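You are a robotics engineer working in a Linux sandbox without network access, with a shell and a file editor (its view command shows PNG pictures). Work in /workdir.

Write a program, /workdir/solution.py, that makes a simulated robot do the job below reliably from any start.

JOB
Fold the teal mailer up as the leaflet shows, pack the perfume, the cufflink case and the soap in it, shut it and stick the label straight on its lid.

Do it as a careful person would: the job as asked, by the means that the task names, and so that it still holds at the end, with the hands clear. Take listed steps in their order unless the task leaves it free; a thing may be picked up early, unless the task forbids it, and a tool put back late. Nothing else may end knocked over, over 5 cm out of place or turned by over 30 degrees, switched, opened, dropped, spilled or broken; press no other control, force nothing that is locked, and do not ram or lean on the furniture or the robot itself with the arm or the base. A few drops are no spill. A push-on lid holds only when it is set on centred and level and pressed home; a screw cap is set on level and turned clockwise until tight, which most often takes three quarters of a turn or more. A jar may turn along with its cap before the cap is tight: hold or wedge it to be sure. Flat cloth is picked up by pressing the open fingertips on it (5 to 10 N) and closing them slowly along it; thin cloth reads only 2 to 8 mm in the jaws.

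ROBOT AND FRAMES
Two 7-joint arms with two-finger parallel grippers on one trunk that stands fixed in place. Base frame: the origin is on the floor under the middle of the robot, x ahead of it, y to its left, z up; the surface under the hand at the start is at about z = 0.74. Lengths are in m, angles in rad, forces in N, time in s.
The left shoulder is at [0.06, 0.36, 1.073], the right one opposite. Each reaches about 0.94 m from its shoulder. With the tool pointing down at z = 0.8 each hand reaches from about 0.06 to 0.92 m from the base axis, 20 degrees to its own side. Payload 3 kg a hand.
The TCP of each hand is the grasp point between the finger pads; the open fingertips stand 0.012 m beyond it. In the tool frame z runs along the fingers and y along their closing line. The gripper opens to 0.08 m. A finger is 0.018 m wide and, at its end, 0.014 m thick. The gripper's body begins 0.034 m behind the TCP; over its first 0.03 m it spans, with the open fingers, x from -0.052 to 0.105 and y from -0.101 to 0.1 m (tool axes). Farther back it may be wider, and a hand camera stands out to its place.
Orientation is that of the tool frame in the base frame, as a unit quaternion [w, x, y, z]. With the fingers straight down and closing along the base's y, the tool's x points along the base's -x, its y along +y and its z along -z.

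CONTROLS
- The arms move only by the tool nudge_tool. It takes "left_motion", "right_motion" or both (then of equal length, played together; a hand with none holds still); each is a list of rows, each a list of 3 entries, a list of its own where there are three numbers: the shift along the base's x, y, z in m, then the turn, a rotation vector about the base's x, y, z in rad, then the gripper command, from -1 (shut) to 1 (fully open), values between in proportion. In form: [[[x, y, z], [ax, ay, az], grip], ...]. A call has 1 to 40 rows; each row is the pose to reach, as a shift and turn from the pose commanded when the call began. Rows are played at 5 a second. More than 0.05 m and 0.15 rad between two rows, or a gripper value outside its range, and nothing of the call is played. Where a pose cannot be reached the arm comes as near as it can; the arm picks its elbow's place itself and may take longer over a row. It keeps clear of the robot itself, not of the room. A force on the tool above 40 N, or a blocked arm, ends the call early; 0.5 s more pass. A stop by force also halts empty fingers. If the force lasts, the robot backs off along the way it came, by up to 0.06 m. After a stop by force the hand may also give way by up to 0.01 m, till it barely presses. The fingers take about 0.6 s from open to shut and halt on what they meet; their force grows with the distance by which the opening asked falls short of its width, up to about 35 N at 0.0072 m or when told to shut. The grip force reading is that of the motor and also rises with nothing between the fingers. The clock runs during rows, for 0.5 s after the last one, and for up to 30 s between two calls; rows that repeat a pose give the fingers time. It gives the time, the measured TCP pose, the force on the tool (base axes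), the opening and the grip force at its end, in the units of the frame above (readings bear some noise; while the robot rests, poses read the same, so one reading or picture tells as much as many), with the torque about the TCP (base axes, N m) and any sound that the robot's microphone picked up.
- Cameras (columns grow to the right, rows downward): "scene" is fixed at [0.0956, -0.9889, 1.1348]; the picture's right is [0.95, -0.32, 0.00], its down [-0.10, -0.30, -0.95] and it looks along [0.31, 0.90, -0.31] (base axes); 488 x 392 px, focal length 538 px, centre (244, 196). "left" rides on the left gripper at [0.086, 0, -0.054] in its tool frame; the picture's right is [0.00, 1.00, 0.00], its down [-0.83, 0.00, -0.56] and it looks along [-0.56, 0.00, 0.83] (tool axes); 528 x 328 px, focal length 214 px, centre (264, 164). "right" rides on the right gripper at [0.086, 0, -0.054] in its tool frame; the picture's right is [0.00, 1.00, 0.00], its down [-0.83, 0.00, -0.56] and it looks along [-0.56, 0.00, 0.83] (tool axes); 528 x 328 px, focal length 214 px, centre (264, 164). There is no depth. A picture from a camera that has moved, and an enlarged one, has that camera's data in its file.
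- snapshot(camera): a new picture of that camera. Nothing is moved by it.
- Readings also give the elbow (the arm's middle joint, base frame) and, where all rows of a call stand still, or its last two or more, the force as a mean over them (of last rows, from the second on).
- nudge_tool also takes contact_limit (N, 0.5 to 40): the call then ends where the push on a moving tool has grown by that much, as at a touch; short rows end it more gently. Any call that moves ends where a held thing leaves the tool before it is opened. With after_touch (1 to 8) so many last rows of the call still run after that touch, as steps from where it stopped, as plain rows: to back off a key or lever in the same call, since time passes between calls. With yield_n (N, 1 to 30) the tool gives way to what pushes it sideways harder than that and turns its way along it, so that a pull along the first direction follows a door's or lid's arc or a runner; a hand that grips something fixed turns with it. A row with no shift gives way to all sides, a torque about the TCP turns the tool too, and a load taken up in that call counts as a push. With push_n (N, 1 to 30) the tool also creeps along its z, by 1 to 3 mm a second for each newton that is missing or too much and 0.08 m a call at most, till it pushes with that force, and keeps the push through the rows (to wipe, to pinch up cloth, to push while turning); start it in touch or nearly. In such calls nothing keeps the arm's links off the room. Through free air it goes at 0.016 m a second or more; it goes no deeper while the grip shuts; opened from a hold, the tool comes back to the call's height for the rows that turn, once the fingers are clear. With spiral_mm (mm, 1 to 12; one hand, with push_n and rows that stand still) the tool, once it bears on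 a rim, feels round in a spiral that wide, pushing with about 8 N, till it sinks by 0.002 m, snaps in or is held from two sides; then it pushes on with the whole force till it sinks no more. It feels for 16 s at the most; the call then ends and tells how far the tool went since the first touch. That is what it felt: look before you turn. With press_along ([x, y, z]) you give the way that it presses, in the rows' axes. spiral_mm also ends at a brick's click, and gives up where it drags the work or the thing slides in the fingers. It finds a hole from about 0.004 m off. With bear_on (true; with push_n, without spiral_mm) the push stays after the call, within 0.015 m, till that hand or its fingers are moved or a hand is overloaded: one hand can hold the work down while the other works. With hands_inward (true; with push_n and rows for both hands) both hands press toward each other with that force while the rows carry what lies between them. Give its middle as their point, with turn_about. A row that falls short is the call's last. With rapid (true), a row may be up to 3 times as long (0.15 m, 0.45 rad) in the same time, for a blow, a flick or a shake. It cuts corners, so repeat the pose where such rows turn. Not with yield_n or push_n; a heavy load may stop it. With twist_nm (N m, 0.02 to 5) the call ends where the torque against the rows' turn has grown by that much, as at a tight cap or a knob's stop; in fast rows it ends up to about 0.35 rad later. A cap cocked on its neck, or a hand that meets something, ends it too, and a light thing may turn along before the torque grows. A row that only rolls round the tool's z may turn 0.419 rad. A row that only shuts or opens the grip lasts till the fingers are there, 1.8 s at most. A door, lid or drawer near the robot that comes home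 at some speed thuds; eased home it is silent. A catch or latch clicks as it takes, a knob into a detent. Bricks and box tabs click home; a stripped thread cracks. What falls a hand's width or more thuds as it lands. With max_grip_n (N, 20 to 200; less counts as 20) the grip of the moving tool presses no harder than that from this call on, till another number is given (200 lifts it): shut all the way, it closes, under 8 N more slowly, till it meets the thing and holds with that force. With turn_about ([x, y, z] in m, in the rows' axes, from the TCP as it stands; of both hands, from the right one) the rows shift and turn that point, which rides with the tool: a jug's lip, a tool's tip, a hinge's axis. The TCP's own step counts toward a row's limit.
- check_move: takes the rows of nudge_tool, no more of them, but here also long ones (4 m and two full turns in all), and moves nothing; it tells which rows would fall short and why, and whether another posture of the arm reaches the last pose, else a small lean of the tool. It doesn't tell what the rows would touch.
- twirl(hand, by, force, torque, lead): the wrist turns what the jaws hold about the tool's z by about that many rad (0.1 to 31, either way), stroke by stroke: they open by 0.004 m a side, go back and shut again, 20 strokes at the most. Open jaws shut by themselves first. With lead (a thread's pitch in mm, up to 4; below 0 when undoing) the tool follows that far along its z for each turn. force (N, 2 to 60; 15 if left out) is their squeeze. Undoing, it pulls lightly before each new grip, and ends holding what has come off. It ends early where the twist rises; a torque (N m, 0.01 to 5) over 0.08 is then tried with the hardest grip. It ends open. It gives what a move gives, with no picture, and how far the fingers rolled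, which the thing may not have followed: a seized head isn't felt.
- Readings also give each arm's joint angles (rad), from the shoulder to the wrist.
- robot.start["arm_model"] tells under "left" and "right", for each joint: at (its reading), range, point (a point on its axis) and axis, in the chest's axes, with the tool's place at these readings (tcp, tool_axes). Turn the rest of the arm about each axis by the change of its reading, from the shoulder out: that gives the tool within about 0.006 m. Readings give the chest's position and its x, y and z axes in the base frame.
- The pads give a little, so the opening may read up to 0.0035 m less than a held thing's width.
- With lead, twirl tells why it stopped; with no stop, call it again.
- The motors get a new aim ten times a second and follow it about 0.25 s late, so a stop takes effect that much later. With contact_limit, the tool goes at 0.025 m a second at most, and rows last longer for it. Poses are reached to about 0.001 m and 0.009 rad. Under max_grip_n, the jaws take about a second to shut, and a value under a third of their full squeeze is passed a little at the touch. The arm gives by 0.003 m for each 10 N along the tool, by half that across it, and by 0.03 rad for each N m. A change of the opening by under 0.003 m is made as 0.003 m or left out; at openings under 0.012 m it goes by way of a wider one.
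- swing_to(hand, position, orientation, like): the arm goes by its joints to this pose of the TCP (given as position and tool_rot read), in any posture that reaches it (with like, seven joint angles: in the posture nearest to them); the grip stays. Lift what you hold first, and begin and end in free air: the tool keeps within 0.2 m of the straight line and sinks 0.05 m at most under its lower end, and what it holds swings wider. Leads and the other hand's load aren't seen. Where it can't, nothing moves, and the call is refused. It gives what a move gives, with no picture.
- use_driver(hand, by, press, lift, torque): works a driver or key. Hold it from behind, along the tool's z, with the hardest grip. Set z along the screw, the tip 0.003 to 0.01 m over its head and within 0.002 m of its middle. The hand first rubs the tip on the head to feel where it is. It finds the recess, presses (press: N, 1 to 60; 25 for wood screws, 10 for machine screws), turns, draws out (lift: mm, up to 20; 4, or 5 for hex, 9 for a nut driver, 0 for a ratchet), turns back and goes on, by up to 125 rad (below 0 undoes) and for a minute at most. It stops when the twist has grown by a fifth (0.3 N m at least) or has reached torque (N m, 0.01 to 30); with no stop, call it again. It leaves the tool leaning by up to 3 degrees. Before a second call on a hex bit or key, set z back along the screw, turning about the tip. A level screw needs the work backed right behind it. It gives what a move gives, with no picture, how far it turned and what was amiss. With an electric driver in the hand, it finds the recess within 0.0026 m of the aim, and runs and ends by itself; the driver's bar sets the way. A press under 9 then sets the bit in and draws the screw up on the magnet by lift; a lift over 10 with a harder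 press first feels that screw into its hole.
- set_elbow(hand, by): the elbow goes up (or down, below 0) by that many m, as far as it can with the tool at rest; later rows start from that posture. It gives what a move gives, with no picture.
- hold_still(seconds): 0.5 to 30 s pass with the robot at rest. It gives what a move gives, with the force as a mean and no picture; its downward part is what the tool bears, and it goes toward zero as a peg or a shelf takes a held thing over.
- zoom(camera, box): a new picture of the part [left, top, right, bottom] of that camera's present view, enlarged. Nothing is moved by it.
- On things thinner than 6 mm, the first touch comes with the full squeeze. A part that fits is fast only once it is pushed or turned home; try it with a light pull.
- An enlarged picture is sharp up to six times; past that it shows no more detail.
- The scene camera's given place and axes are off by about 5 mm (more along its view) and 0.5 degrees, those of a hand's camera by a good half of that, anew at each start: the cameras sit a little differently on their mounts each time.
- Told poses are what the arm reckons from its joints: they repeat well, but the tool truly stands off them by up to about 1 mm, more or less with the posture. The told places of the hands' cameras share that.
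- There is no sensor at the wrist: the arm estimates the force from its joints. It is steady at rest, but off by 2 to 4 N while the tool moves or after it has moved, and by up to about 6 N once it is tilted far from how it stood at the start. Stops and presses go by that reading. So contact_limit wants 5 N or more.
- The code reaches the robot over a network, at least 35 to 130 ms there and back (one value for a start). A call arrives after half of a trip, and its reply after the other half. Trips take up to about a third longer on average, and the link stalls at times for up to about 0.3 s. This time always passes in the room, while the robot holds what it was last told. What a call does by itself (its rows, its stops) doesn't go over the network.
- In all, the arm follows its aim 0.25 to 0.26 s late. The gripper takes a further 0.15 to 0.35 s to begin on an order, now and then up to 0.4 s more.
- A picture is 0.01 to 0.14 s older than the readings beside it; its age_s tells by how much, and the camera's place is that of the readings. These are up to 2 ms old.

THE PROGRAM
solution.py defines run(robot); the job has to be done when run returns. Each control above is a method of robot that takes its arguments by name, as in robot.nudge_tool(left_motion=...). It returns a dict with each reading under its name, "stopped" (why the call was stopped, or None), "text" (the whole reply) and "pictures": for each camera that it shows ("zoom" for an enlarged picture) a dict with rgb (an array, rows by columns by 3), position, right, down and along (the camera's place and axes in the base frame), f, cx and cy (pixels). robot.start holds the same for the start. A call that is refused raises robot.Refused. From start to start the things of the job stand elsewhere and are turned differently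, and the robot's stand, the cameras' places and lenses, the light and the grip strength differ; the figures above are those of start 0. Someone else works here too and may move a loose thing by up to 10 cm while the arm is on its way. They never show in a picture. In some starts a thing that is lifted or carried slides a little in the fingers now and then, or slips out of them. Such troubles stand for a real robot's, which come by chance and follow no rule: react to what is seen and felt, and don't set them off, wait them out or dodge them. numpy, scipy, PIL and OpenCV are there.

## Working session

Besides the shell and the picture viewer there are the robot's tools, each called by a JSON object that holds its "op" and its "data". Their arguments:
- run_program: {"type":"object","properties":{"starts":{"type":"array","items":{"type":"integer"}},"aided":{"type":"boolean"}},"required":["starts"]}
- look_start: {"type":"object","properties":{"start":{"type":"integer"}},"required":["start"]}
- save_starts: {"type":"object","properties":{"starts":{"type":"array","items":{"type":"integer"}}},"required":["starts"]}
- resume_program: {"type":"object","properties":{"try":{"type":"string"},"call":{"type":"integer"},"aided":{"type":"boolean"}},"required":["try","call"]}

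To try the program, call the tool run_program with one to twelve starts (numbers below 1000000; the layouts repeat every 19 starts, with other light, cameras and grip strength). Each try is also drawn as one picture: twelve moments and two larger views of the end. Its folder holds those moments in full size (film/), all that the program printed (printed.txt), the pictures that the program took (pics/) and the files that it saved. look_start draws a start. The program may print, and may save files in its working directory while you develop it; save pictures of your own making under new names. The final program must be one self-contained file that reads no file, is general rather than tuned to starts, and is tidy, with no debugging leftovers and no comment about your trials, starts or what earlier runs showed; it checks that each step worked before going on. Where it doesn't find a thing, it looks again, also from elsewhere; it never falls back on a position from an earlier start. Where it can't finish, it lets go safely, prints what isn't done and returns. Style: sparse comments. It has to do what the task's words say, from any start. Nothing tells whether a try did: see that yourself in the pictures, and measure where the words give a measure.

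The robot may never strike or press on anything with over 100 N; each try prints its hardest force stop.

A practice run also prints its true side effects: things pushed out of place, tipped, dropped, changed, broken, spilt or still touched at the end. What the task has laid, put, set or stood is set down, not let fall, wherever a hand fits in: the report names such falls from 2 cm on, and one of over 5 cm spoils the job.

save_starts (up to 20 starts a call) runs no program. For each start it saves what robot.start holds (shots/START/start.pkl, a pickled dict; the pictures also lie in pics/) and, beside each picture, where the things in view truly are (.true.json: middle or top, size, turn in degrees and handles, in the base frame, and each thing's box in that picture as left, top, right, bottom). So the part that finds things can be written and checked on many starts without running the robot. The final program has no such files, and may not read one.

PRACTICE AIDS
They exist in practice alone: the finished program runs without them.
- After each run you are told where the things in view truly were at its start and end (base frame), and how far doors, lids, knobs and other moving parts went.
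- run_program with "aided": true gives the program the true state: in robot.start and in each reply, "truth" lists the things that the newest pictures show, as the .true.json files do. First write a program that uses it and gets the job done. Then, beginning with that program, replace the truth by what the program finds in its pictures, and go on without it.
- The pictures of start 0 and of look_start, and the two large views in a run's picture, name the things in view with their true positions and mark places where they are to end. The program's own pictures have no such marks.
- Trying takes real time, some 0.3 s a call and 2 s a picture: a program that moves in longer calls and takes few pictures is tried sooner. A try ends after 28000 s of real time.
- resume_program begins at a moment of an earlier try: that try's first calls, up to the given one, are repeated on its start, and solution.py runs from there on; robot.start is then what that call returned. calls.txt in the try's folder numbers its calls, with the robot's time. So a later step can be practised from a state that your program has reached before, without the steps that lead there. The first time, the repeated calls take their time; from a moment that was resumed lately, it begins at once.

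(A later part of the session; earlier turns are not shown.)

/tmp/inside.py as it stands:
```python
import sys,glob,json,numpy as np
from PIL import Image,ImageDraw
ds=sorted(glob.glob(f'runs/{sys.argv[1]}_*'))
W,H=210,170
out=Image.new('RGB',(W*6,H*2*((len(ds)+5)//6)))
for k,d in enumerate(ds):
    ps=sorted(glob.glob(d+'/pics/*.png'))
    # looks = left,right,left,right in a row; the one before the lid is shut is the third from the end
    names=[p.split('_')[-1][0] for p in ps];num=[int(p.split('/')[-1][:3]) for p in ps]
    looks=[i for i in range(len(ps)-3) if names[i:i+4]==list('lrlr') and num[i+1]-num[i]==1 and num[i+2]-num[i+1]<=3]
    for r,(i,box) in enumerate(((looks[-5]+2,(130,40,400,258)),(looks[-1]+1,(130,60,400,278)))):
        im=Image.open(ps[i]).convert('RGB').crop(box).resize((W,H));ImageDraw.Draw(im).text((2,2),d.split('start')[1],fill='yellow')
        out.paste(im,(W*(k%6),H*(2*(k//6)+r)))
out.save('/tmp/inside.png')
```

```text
truly, at the start (base frame, m): teal mailer middle [0.363, -0.012, 0.741], turned -117.0 degrees; perfume middle [0.469, 0.31, 0.751], turned 180.0 degrees; teal mailer inside top [0.367, -0.014, 0.743], turned -117.0 degrees; cufflink case middle [0.588, 0.132, 0.75], turned -137.0 degrees; soap middle [0.365, 0.348, 0.749], turned 104.0 degrees; label middle [0.562, -0.42, 0.815], turned -88.0 degrees; teal mailer right lid wing middle [0.476, -0.184, 0.741], turned to 0.0 degrees (shut 90.0, open 0.0); teal mailer lid middle [0.521, -0.092, 0.741], turned to -0.0 degrees (shut 90.0, open 0.0); teal mailer right back ear middle [0.391, -0.153, 0.741], turned to 0.0 degrees (shut 90.0, open 0.0); teal mailer tuck flap middle [0.597, -0.13, 0.741], turned to -0.0 degrees (shut 90.0, open 0.0); teal mailer back wall middle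 [0.443, -0.053, 0.741], turned to -0.0 degrees (shut 90.0, open 0.0); teal mailer right outer wall middle [0.308, -0.121, 0.741], turned to -0.0 degrees (shut 90.0, open 0.0); teal mailer left lid wing middle [0.568, -0.001, 0.741], turned to 0.0 degrees (shut 90.0, open 0.0); teal mailer right wall top middle [0.293, -0.151, 0.741], turned to 0.0 degrees (shut 90.0, open 0.0); teal mailer right inner wall middle [0.278, -0.181, 0.741], turned to 0.0 degrees (shut 90.0, open 0.0); label feeder middle [0.603, -0.419, 0.777], turned -88.0 degrees
truly, at the end (base frame, m): label middle [0.485, 0.085, 0.802], turned -85.0 degrees; teal mailer right wall top middle [0.484, 0.03, 0.803], turned to 77.7 degrees (shut 90.0, open 0.0); teal mailer left wall top middle [0.472, 0.205, 0.803], turned to 77.9 degrees (shut 90.0, open 0.0); teal mailer left outer wall middle [0.472, 0.208, 0.772], turned to 89.7 degrees (shut 90.0, open 0.0); teal mailer right outer wall middle [0.485, 0.027, 0.772], turned to 89.7 degrees (shut 90.0, open 0.0); teal mailer right lid wing middle [0.484, 0.039, 0.778], turned to 91.0 degrees (shut 90.0, open 0.0); teal mailer right inner wall middle [0.484, 0.034, 0.774], turned to 101.5 degrees (shut 90.0, open 0.0); teal mailer left inner wall middle [0.472, 0.201, 0.774], turned to 101.2 degrees (shut 90.0, open 0.0); teal mailer lid middle [0.479, 0.118, 0.8], turned to 91.5 degrees (shut 90.0, open 0.0); teal mailer front wall middle [0.419, 0.113, 0.772], turned to 89.6 degrees (shut 90.0, open 0.0); teal mailer back wall middle [0.537, 0.122, 0.772], turned to 90.8 degrees (shut 90.0, open 0.0); leaflet middle [0.76, 0.195, 0.873], turned -98.0 degrees; label feeder middle [0.603, -0.419, 0.777], turned -88.0 degrees
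truly, parts that move: teal mailer right lid wing turns from 90 (shut) to 0 (open) degrees: 0 at the start, 0 to 160.3 on the way, 91 at the end; teal mailer lid turns from 90 (shut) to 0 (open) degrees: -0 at the start, -2.5 to 91.5 on the way, 91.5 at the end; teal mailer right back ear turns from 90 (shut) to 0 (open) degrees: 0 at the start, -18.5 to 90.2 on the way, 89.5 at the end; teal mailer tuck flap turns from 90 (shut) to 0 (open) degrees: -0 at the start, -1.3 to 105.5 on the way, 88 at the end; teal mailer back wall turns from 90 (shut) to 0 (open) degrees: -0 at the start, -0 to 144.4 on the way, 90.8 at the end; teal mailer right outer wall turns from 90 (shut) to 0 (open) degrees: -0 at the start, -0 to 90.6 on the way, 89.7 at the end; teal mailer left lid wing turns from 90 (shut) to 0 (open) degrees: 0 at the start, -14.5 to 159.2 on the way, 90.1 at the end; teal mailer right wall top turns from 90 (shut) to 0 (open) degrees: 0 at the start, -0.1 to 79.6 on the way, 77.7 at the end

start 238: the program ran to its end; ended at 958 s after 491 calls; force stops 0; side effects: none; picture: runs/109_start238/film.png
truly, at the start (base frame, m): teal mailer middle [0.519, -0.127, 0.741], turned -106.0 degrees; perfume middle [0.67, 0.195, 0.751], turned -120.0 degrees; teal mailer inside top [0.523, -0.128, 0.743], turned -106.0 degrees; cufflink case middle [0.512, 0.173, 0.75], turned -55.0 degrees; soap middle [0.465, 0.291, 0.749], turned -179.0 degrees; label middle [0.641, -0.405, 0.815], turned -120.0 degrees; teal mailer right outer wall middle [0.485, -0.243, 0.741], turned to -0.0 degrees (shut 90.0, open 0.0); teal mailer right wall top middle [0.475, -0.276, 0.741], turned to 0.0 degrees (shut 90.0, open 0.0); teal mailer right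 inner wall middle [0.466, -0.308, 0.741], turned to 0.0 degrees (shut 90.0, open 0.0); teal mailer right back ear middle [0.572, -0.26, 0.741], turned to 0.0 degrees (shut 90.0, open 0.0); teal mailer right front ear middle [0.402, -0.211, 0.741], turned to -0.0 degrees (shut 90.0, open 0.0); teal mailer back wall middle [0.605, -0.152, 0.741], turned to -0.0 degrees (shut 90.0, open 0.0); teal mailer right lid wing middle [0.662, -0.275, 0.741], turned to 0.0 degrees (shut 90.0, open 0.0); teal mailer front wall middle [0.433, -0.102, 0.741], turned to 0.0 degrees (shut 90.0, open 0.0); teal mailer lid middle [0.689, -0.176, 0.741], turned to -0.0 degrees (shut 90.0, open 0.0); label feeder middle [0.676, -0.425, 0.777], turned -120.0 degrees
truly, at the end (base frame, m): label middle [0.491, 0.024, 0.802], turned -86.0 degrees; teal mailer right wall top middle [0.491, -0.031, 0.803], turned to 78.2 degrees (shut 90.0, open 0.0); teal mailer left wall top middle [0.482, 0.145, 0.803], turned to 77.6 degrees (shut 90.0, open 0.0); teal mailer right outer wall middle [0.491, -0.034, 0.772], turned to 89.7 degrees (shut 90.0, open 0.0); teal mailer right lid wing middle [0.491, -0.022, 0.778], turned to 91.0 degrees (shut 90.0, open 0.0); teal mailer left outer wall middle [0.481, 0.148, 0.772], turned to 89.7 degrees (shut 90.0, open 0.0); teal mailer right inner wall middle [0.491, -0.027, 0.774], turned to 101.0 degrees (shut 90.0, open 0.0); teal mailer left inner wall middle [0.482, 0.141, 0.774], turned to 101.6 degrees (shut 90.0, open 0.0); teal mailer lid middle [0.487, 0.057, 0.8], turned to 91.5 degrees (shut 90.0, open 0.0); teal mailer front wall middle [0.427, 0.054, 0.772], turned to 89.6 degrees (shut 90.0, open 0.0); teal mailer tuck flap middle [0.43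, 0.054, 0.771], turned to 88.0 degrees (shut 90.0, open 0.0); teal mailer back wall middle [0.545, 0.06, 0.772], turned to 90.8 degrees (shut 90.0, open 0.0); label feeder middle [0.676, -0.425, 0.777], turned -121.0 degrees
truly, parts that move: teal mailer right outer wall turns from 90 (shut) to 0 (open) degrees: -0 at the start, -0 to 90.5 on the way, 89.7 at the end; teal mailer right wall top turns from 90 (shut) to 0 (open) degrees: 0 at the start, -0.1 to 79.6 on the way, 78.2 at the end; teal mailer right inner wall turns from 90 (shut) to 0 (open) degrees: 0 at the start, 0 to 136.4 on the way, 101 at the end; teal mailer right back ear turns from 90 (shut) to 0 (open) degrees: 0 at the start, -21.7 to 90.3 on the way, 89.5 at the end; teal mailer right front ear turns from 90 (shut) to 0 (open) degrees: -0 at the start, -21.2 to 90.7 on the way, 89.5 at the end; teal mailer back wall turns from 90 (shut) to 0 (open) degrees: -0 at the start, -0 to 145.7 on the way, 90.8 at the end; teal mailer right lid wing turns from 90 (shut) to 0 (open) degrees: 0 at the start, 0 to 160.8 on the way, 91 at the end; teal mailer front wall turns from 90 (shut) to 0 (open) degrees: 0 at the start, 0 to 144.1 on the way, 89.6 at the end

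start 202: the program ran to its end; ended at 877 s after 422 calls; force stops 0; side effects: none; picture: runs/109_start202/film.png
truly, at the start (base frame, m): teal mailer middle [0.519, 0.013, 0.741], turned -117.0 degrees; perfume middle [0.721, 0.167, 0.751], turned 149.0 degrees; teal mailer inside top [0.523, 0.011, 0.743], turned -117.0 degrees; cufflink case middle [0.647, 0.266, 0.75], turned 118.0 degrees; soap middle [0.458, 0.368, 0.749], turned 159.0 degrees; label middle [0.664, -0.324, 0.815], turned -97.0 degrees; teal mailer right lid wing middle [0.633, -0.158, 0.741], turned to 0.0 degrees (shut 90.0, open 0.0); teal mailer right back ear middle [0.547, -0.128, 0.741], turned to 0.0 degrees (shut 90.0, open 0.0); teal mailer lid middle [0.678, -0.067, 0.741], turned to -0.0 degrees (shut 90.0, open 0.0); teal mailer back wall middle [0.599, -0.027, 0.741], turned to -0.0 degrees (shut 90.0, open 0.0); label feeder middle [0.705, -0.33, 0.777], turned -97.0 degrees; teal mailer tuck flap middle [0.753, -0.104, 0.741], turned to -0.0 degrees (shut 90.0, open 0.0); teal mailer right outer wall middle [0.464, -0.095, 0.741], turned to -0.0 degrees (shut 90.0, open 0.0); teal mailer right wall top middle [0.449, -0.126, 0.741], turned to 0.0 degrees (shut 90.0, open 0.0); teal mailer right inner wall middle [0.434, -0.155, 0.741], turned to 0.0 degrees (shut 90.0, open 0.0); teal mailer left inner wall middle [0.604, 0.182, 0.741], turned to 0.0 degrees (shut 90.0, open 0.0)
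truly, at the end (base frame, m): label middle [0.526, 0.017, 0.802], turned -89.0 degrees; teal mailer right wall top middle [0.523, -0.036, 0.803], turned to 78.6 degrees (shut 90.0, open 0.0); teal mailer left wall top middle [0.516, 0.139, 0.803], turned to 78.4 degrees (shut 90.0, open 0.0); teal mailer right outer wall middle [0.523, -0.04, 0.772], turned to 89.7 degrees (shut 90.0, open 0.0); teal mailer right lid wing middle [0.523, -0.027, 0.778], turned to 91.7 degrees (shut 90.0, open 0.0); teal mailer right inner wall middle [0.523, -0.033, 0.774], turned to 100.6 degrees (shut 90.0, open 0.0); teal mailer left outer wall middle [0.516, 0.142, 0.772], turned to 89.7 degrees (shut 90.0, open 0.0); teal mailer left inner wall middle [0.516, 0.135, 0.774], turned to 100.8 degrees (shut 90.0, open 0.0); teal mailer lid middle [0.52, 0.051, 0.8], turned to 91.5 degrees (shut 90.0, open 0.0); teal mailer front wall middle [0.46, 0.049, 0.772], turned to 89.6 degrees (shut 90.0, open 0.0); teal mailer back wall middle [0.578, 0.053, 0.772], turned to 90.8 degrees (shut 90.0, open 0.0); label feeder middle [0.705, -0.329, 0.777], turned -98.0 degrees
truly, parts that move: teal mailer right lid wing turns from 90 (shut) to 0 (open) degrees: 0 at the start, 0 to 160.7 on the way, 91.7 at the end; teal mailer right back ear turns from 90 (shut) to 0 (open) degrees: 0 at the start, -17.4 to 93.6 on the way, 89.5 at the end; teal mailer lid turns from 90 (shut) to 0 (open) degrees: -0 at the start, -1.9 to 91.5 on the way, 91.5 at the end; teal mailer back wall turns from 90 (shut) to 0 (open) degrees: -0 at the start, -0 to 144 on the way, 90.8 at the end; teal mailer tuck flap turns from 90 (shut) to 0 (open) degrees: -0 at the start, -0.5 to 105 on the way, 88 at the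 end; teal mailer right outer wall turns from 90 (shut) to 0 (open) degrees: -0 at the start, -0 to 90.5 on the way, 89.7 at the end; teal mailer right wall top turns from 90 (shut) to 0 (open) degrees: 0 at the start, -0.1 to 80 on the way, 78.6 at the end; teal mailer right inner wall turns from 90 (shut) to 0 (open) degrees: 0 at the start, 0 to 134.1 on the way, 100.6 at the end

start 218: the program ran to its end; ended at 828 s after 406 calls; force stops 0; side effects: none; picture: runs/109_start218/film.png
truly, at the start (base frame, m): teal mailer middle [0.521, 0.025, 0.741], turned -122.0 degrees; perfume middle [0.691, 0.272, 0.751], turned 139.0 degrees; teal mailer inside top [0.525, 0.022, 0.743], turned -122.0 degrees; cufflink case middle [0.472, 0.348, 0.75], turned -145.0 degrees; soap middle [0.726, 0.109, 0.749], turned -31.0 degrees; label middle [0.534, -0.399, 0.815], turned -60.0 degrees; teal mailer right back ear middle [0.537, -0.118, 0.741], turned to 0.0 degrees (shut 90.0, open 0.0); teal mailer left inner wall middle [0.621, 0.185, 0.741], turned to 0.0 degrees (shut 90.0, open 0.0); teal mailer right inner wall middle [0.422, -0.136, 0.741], turned to 0.0 degrees (shut 90.0, open 0.0); teal mailer right wall top middle [0.44, -0.108, 0.741], turned to 0.0 degrees (shut 90.0, open 0.0); teal mailer left wall top middle [0.603, 0.157, 0.741], turned to 0.0 degrees (shut 90.0, open 0.0); teal mailer right lid wing middle [0.62, -0.156, 0.741], turned to 0.0 degrees (shut 90.0, open 0.0); teal mailer right outer wall middle [0.458, -0.079, 0.741], turned to -0.0 degrees (shut 90.0, open 0.0); teal mailer left front ear middle [0.506, 0.168, 0.741], turned to -0.0 degrees (shut 90.0, open 0.0); teal mailer left outer wall middle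 [0.585, 0.128, 0.741], turned to -0.0 degrees (shut 90.0, open 0.0); label feeder middle [0.569, -0.378, 0.777], turned -60.0 degrees
truly, at the end (base frame, m): label middle [0.512, 0.02, 0.802], turned -87.0 degrees; teal mailer right wall top middle [0.512, -0.035, 0.803], turned to 78.8 degrees (shut 90.0, open 0.0); teal mailer left wall top middle [0.501, 0.14, 0.803], turned to 77.5 degrees (shut 90.0, open 0.0); teal mailer right outer wall middle [0.512, -0.039, 0.772], turned to 89.7 degrees (shut 90.0, open 0.0); teal mailer right lid wing middle [0.512, -0.026, 0.778], turned to 91.9 degrees (shut 90.0, open 0.0); teal mailer left outer wall middle [0.501, 0.143, 0.772], turned to 89.7 degrees (shut 90.0, open 0.0); teal mailer right inner wall middle [0.512, -0.032, 0.774], turned to 100.4 degrees (shut 90.0, open 0.0); teal mailer left inner wall middle [0.502, 0.136, 0.774], turned to 101.6 degrees (shut 90.0, open 0.0); teal mailer lid middle [0.507, 0.052, 0.8], turned to 91.5 degrees (shut 90.0, open 0.0); teal mailer front wall middle [0.448, 0.049, 0.772], turned to 89.6 degrees (shut 90.0, open 0.0); teal mailer tuck flap middle [0.451, 0.049, 0.771], turned to 88.0 degrees (shut 90.0, open 0.0); teal mailer back wall middle [0.565, 0.056, 0.772], turned to 90.8 degrees (shut 90.0, open 0.0); label feeder middle [0.569, -0.378, 0.777], turned -60.0 degrees
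truly, parts that move: teal mailer right back ear turns from 90 (shut) to 0 (open) degrees: 0 at the start, -18.3 to 90 on the way, 89.5 at the end; teal mailer left inner wall turns from 90 (shut) to 0 (open) degrees: 0 at the start, 0 to 135.9 on the way, 101.6 at the end; teal mailer right inner wall turns from 90 (shut) to 0 (open) degrees: 0 at the start, 0 to 123.2 on the way, 100.4 at the end; teal mailer right wall top turns from 90 (shut) to 0 (open) degrees: 0 at the start, -0.1 to 80.2 on the way, 78.8 at the end; teal mailer left wall top turns from 90 (shut) to 0 (open) degrees: 0 at the start, 0 to 79.7 on the way, 77.5 at the end; teal mailer right lid wing turns from 90 (shut) to 0 (open) degrees: 0 at the start, 0 to 162.7 on the way, 91.9 at the end; teal mailer right outer wall turns from 90 (shut) to 0 (open) degrees: -0 at the start, -0 to 90.4 on the way, 89.7 at the end; teal mailer left front ear turns from 90 (shut) to 0 (open) degrees: -0 at the start, -23.5 to 90 on the way, 89.5 at the end

start 203: the program ran to its end; ended at 888 s after 444 calls; force stops 0; side effects: none; picture: runs/109_start203/film.png
truly, at the start (base frame, m): teal mailer middle [0.384, 0.046, 0.741], turned -105.0 degrees; perfume middle [0.35, 0.379, 0.751], turned -155.0 degrees; teal mailer inside top [0.387, 0.045, 0.743], turned -105.0 degrees; cufflink case middle [0.492, 0.363, 0.75], turned 98.0 degrees; soap middle [0.567, 0.214, 0.749], turned 152.0 degrees; label middle [0.528, -0.254, 0.815], turned -112.0 degrees; teal mailer left inner wall middle [0.434, 0.228, 0.741], turned to 0.0 degrees (shut 90.0, open 0.0); teal mailer left wall top middle [0.425, 0.196, 0.741], turned to 0.0 degrees (shut 90.0, open 0.0); teal mailer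 left outer wall middle [0.416, 0.164, 0.741], turned to -0.0 degrees (shut 90.0, open 0.0); teal mailer left front ear middle [0.329, 0.179, 0.741], turned to -0.0 degrees (shut 90.0, open 0.0); teal mailer left back ear middle [0.499, 0.133, 0.741], turned to 0.0 degrees (shut 90.0, open 0.0); teal mailer right lid wing middle [0.528, -0.099, 0.741], turned to 0.0 degrees (shut 90.0, open 0.0); label feeder middle [0.567, -0.269, 0.777], turned -112.0 degrees; teal mailer right back ear middle [0.438, -0.086, 0.741], turned to 0.0 degrees (shut 90.0, open 0.0); teal mailer lid middle [0.555, -0.001, 0.741], turned to -0.0 degrees (shut 90.0, open 0.0); teal mailer left lid wing middle [0.583, 0.097, 0.741], turned to 0.0 degrees (shut 90.0, open 0.0)
truly, at the end (base frame, m): label middle [0.448, 0.095, 0.802], turned -87.0 degrees; teal mailer right wall top middle [0.448, 0.04, 0.803], turned to 78.2 degrees (shut 90.0, open 0.0); teal mailer left wall top middle [0.436, 0.215, 0.803], turned to 77.0 degrees (shut 90.0, open 0.0); teal mailer right lid wing middle [0.448, 0.048, 0.778], turned to 90.1 degrees (shut 90.0, open 0.0); teal mailer right outer wall middle [0.448, 0.036, 0.772], turned to 89.7 degrees (shut 90.0, open 0.0); teal mailer left outer wall middle [0.436, 0.218, 0.772], turned to 89.7 degrees (shut 90.0, open 0.0); teal mailer right inner wall middle [0.448, 0.043, 0.774], turned to 101.0 degrees (shut 90.0, open 0.0); teal mailer left inner wall middle [0.437, 0.211, 0.774], turned to 102.1 degrees (shut 90.0, open 0.0); teal mailer lid middle [0.443, 0.127, 0.8], turned to 91.5 degrees (shut 90.0, open 0.0); teal mailer front wall middle [0.383, 0.123, 0.772], turned to 89.6 degrees (shut 90.0, open 0.0); teal mailer back wall middle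 [0.501, 0.131, 0.772], turned to 90.8 degrees (shut 90.0, open 0.0); label feeder middle [0.567, -0.269, 0.777], turned -112.0 degrees; leaflet middle [0.762, 0.165, 0.873], turned -86.0 degrees
truly, parts that move: teal mailer left inner wall turns from 90 (shut) to 0 (open) degrees: 0 at the start, 0 to 135.6 on the way, 102.1 at the end; teal mailer left wall top turns from 90 (shut) to 0 (open) degrees: 0 at the start, 0 to 79.5 on the way, 77 at the end; teal mailer left outer wall turns from 90 (shut) to 0 (open) degrees: -0 at the start, -0 to 90.5 on the way, 89.7 at the end; teal mailer left front ear turns from 90 (shut) to 0 (open) degrees: -0 at the start, -27.9 to 93.8 on the way, 89.5 at the end; teal mailer left back ear turns from 90 (shut) to 0 (open) degrees: 0 at the start, -19.7 to 93 on the way, 89.5 at the end; teal mailer right lid wing turns from 90 (shut) to 0 (open) degrees: 0 at the start, 0 to 159.6 on the way, 90.1 at the end; teal mailer right back ear turns from 90 (shut) to 0 (open) degrees: 0 at the start, -19.7 to 90.2 on the way, 89.5 at the end; teal mailer lid turns from 90 (shut) to 0 (open) degrees: -0 at the start, -2.4 to 91.5 on the way, 91.5 at the end

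start 216: the program ran to its end; ended at 952 s after 468 calls; force stops 2, the hardest at 40 N; side effects: none; picture: runs/109_start216/film.png
truly, at the start (base frame, m): teal mailer middle [0.482, 0.049, 0.741], turned -144.0 degrees; perfume middle [0.485, 0.337, 0.751], turned 55.0 degrees; teal mailer inside top [0.484, 0.045, 0.743], turned -144.0 degrees; cufflink case middle [0.656, 0.369, 0.75], turned 88.0 degrees; soap middle [0.344, 0.215, 0.749], turned -132.0 degrees; label middle [0.382, -0.283, 0.815], turned -56.0 degrees; teal mailer right back ear middle [0.443, -0.09, 0.741], turned to 0.0 degrees (shut 90.0, open 0.0); teal mailer back wall middle [0.535, -0.023, 0.741], turned to -0.0 degrees (shut 90.0, open 0.0); teal mailer left front ear middle [0.521, 0.187, 0.741], turned to -0.0 degrees (shut 90.0, open 0.0); teal mailer right lid wing middle [0.506, -0.155, 0.741], turned to 0.0 degrees (shut 90.0, open 0.0); teal mailer right outer wall middle [0.384, -0.023, 0.741], turned to -0.0 degrees (shut 90.0, open 0.0); teal mailer lid middle [0.587, -0.094, 0.741], turned to -0.0 degrees (shut 90.0, open 0.0); teal mailer right wall top middle [0.357, -0.044, 0.741], turned to 0.0 degrees (shut 90.0, open 0.0); label feeder middle [0.416, -0.26, 0.777], turned -56.0 degrees; teal mailer right inner wall middle [0.33, -0.063, 0.741], turned to 0.0 degrees (shut 90.0, open 0.0); teal mailer front wall middle [0.429, 0.12, 0.741], turned to 0.0 degrees (shut 90.0, open 0.0)
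truly, at the end (base frame, m): label middle [0.532, 0.056, 0.802], turned -87.0 degrees; teal mailer right wall top middle [0.532, 0.001, 0.803], turned to 78.5 degrees (shut 90.0, open 0.0); teal mailer left wall top middle [0.522, 0.176, 0.803], turned to 77.6 degrees (shut 90.0, open 0.0); teal mailer right outer wall middle [0.532, -0.002, 0.772], turned to 89.7 degrees (shut 90.0, open 0.0); teal mailer right lid wing middle [0.532, 0.01, 0.778], turned to 90.9 degrees (shut 90.0, open 0.0); teal mailer left outer wall middle [0.522, 0.179, 0.772], turned to 89.7 degrees (shut 90.0, open 0.0); teal mailer right inner wall middle [0.531, 0.005, 0.774], turned to 100.7 degrees (shut 90.0, open 0.0); teal mailer left inner wall middle [0.522, 0.172, 0.774], turned to 101.6 degrees (shut 90.0, open 0.0); teal mailer lid middle [0.527, 0.089, 0.8], turned to 91.5 degrees (shut 90.0, open 0.0); teal mailer front wall middle [0.468, 0.085, 0.772], turned to 89.5 degrees (shut 90.0, open 0.0); label feeder middle [0.416, -0.26, 0.777], turned -57.0 degrees; leaflet middle [0.811, 0.268, 0.873], turned -91.0 degrees
truly, parts that move: teal mailer right back ear turns from 90 (shut) to 0 (open) degrees: 0 at the start, -17.2 to 90.7 on the way, 89.5 at the end; teal mailer back wall turns from 90 (shut) to 0 (open) degrees: -0 at the start, -0 to 143.9 on the way, 90.8 at the end; teal mailer left front ear turns from 90 (shut) to 0 (open) degrees: -0 at the start, -25.5 to 90 on the way, 89.5 at the end; teal mailer right lid wing turns from 90 (shut) to 0 (open) degrees: 0 at the start, -0.1 to 160.4 on the way, 90.9 at the end; teal mailer right outer wall turns from 90 (shut) to 0 (open) degrees: -0 at the start, -0 to 90.5 on the way, 89.7 at the end; teal mailer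 lid turns from 90 (shut) to 0 (open) degrees: -0 at the start, -2 to 91.5 on the way, 91.5 at the end; teal mailer right wall top turns from 90 (shut) to 0 (open) degrees: 0 at the start, -0.1 to 79.8 on the way, 78.5 at the end; teal mailer right inner wall turns from 90 (shut) to 0 (open) degrees: 0 at the start, 0 to 137.5 on the way, 100.7 at the end
```

```bash
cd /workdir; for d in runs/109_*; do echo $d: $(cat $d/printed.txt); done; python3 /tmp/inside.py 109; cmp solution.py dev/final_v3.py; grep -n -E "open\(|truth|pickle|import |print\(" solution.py
```

```text
runs/109_start190:
runs/109_start191:
runs/109_start192:
runs/109_start193:
runs/109_start195:
runs/109_start196:
runs/109_start198:
runs/109_start202:
runs/109_start203:
runs/109_start216:
runs/109_start218:
runs/109_start238:
1:import re
2:from contextlib import suppress
4:import cv2
5:import numpy as np
6:from scipy import ndimage
7:from scipy.optimize import least_squares
8:from scipy.spatial.transform import Rotation as Rot
1725:            print(f"Not done: {', '.join(list(parts)[i:])} ({trouble}).")
```

View /tmp/inside.png

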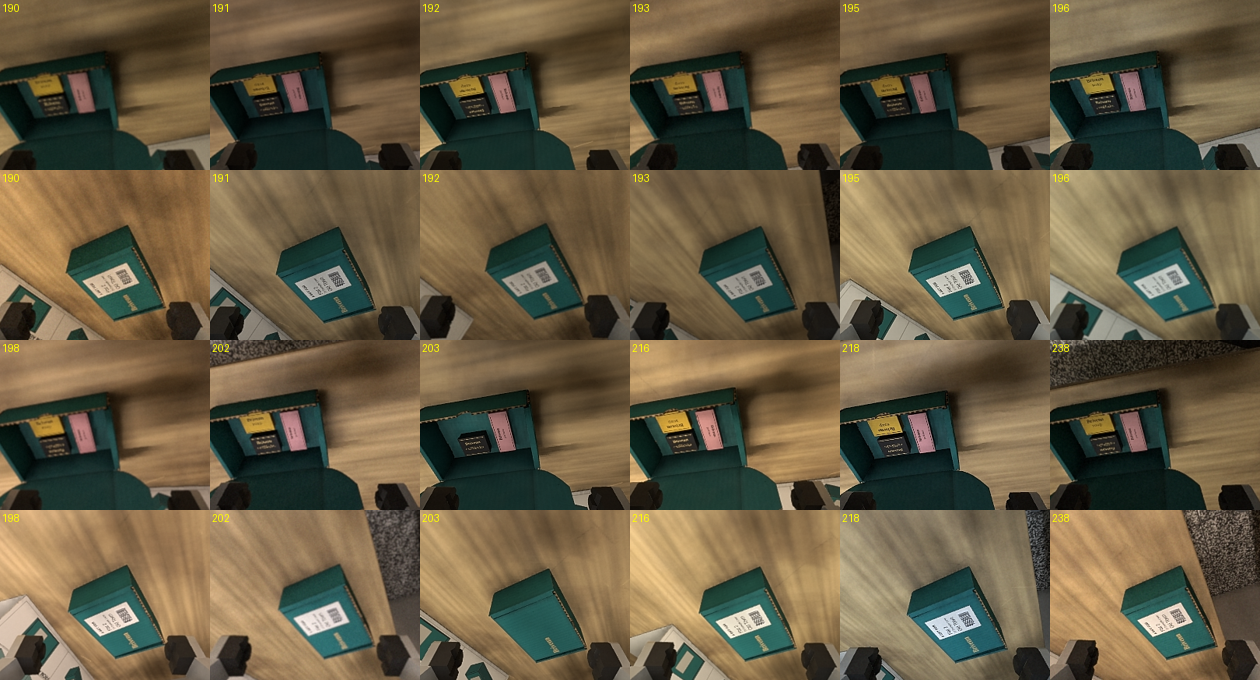

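```bash
cd /workdir && python3 - <<'E'
import glob
from PIL import Image,ImageDraw
ps=sorted(glob.glob('runs/109_start203/pics/*.png'))[-30:]
out=Image.new('RGB',(6*210,5*131))
for k,p in enumerate(ps):
    im=Image.open(p).convert('RGB').resize((210,131));ImageDraw.Draw(im).text((2,2),p.split('/')[-1][:-4],fill='yellow');out.paste(im,(210*(k%6),131*(k//6)))
out.save('/tmp/m.png')
E
```

```text
(no output)
```

View /tmp/m.png

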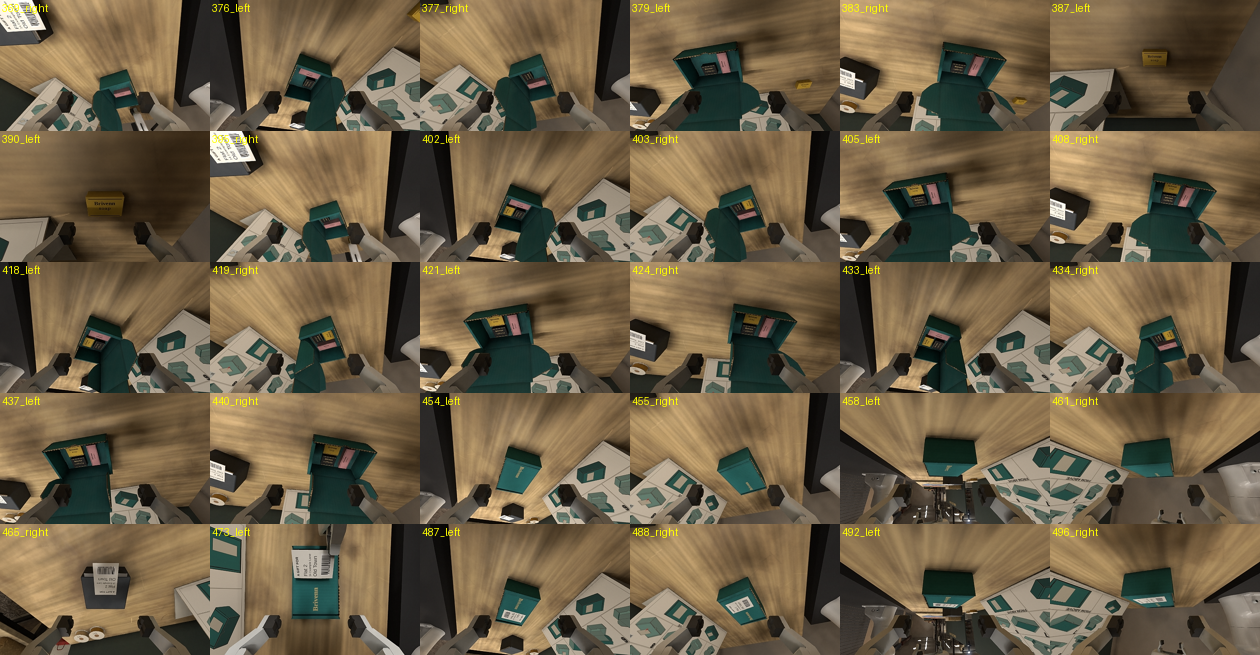

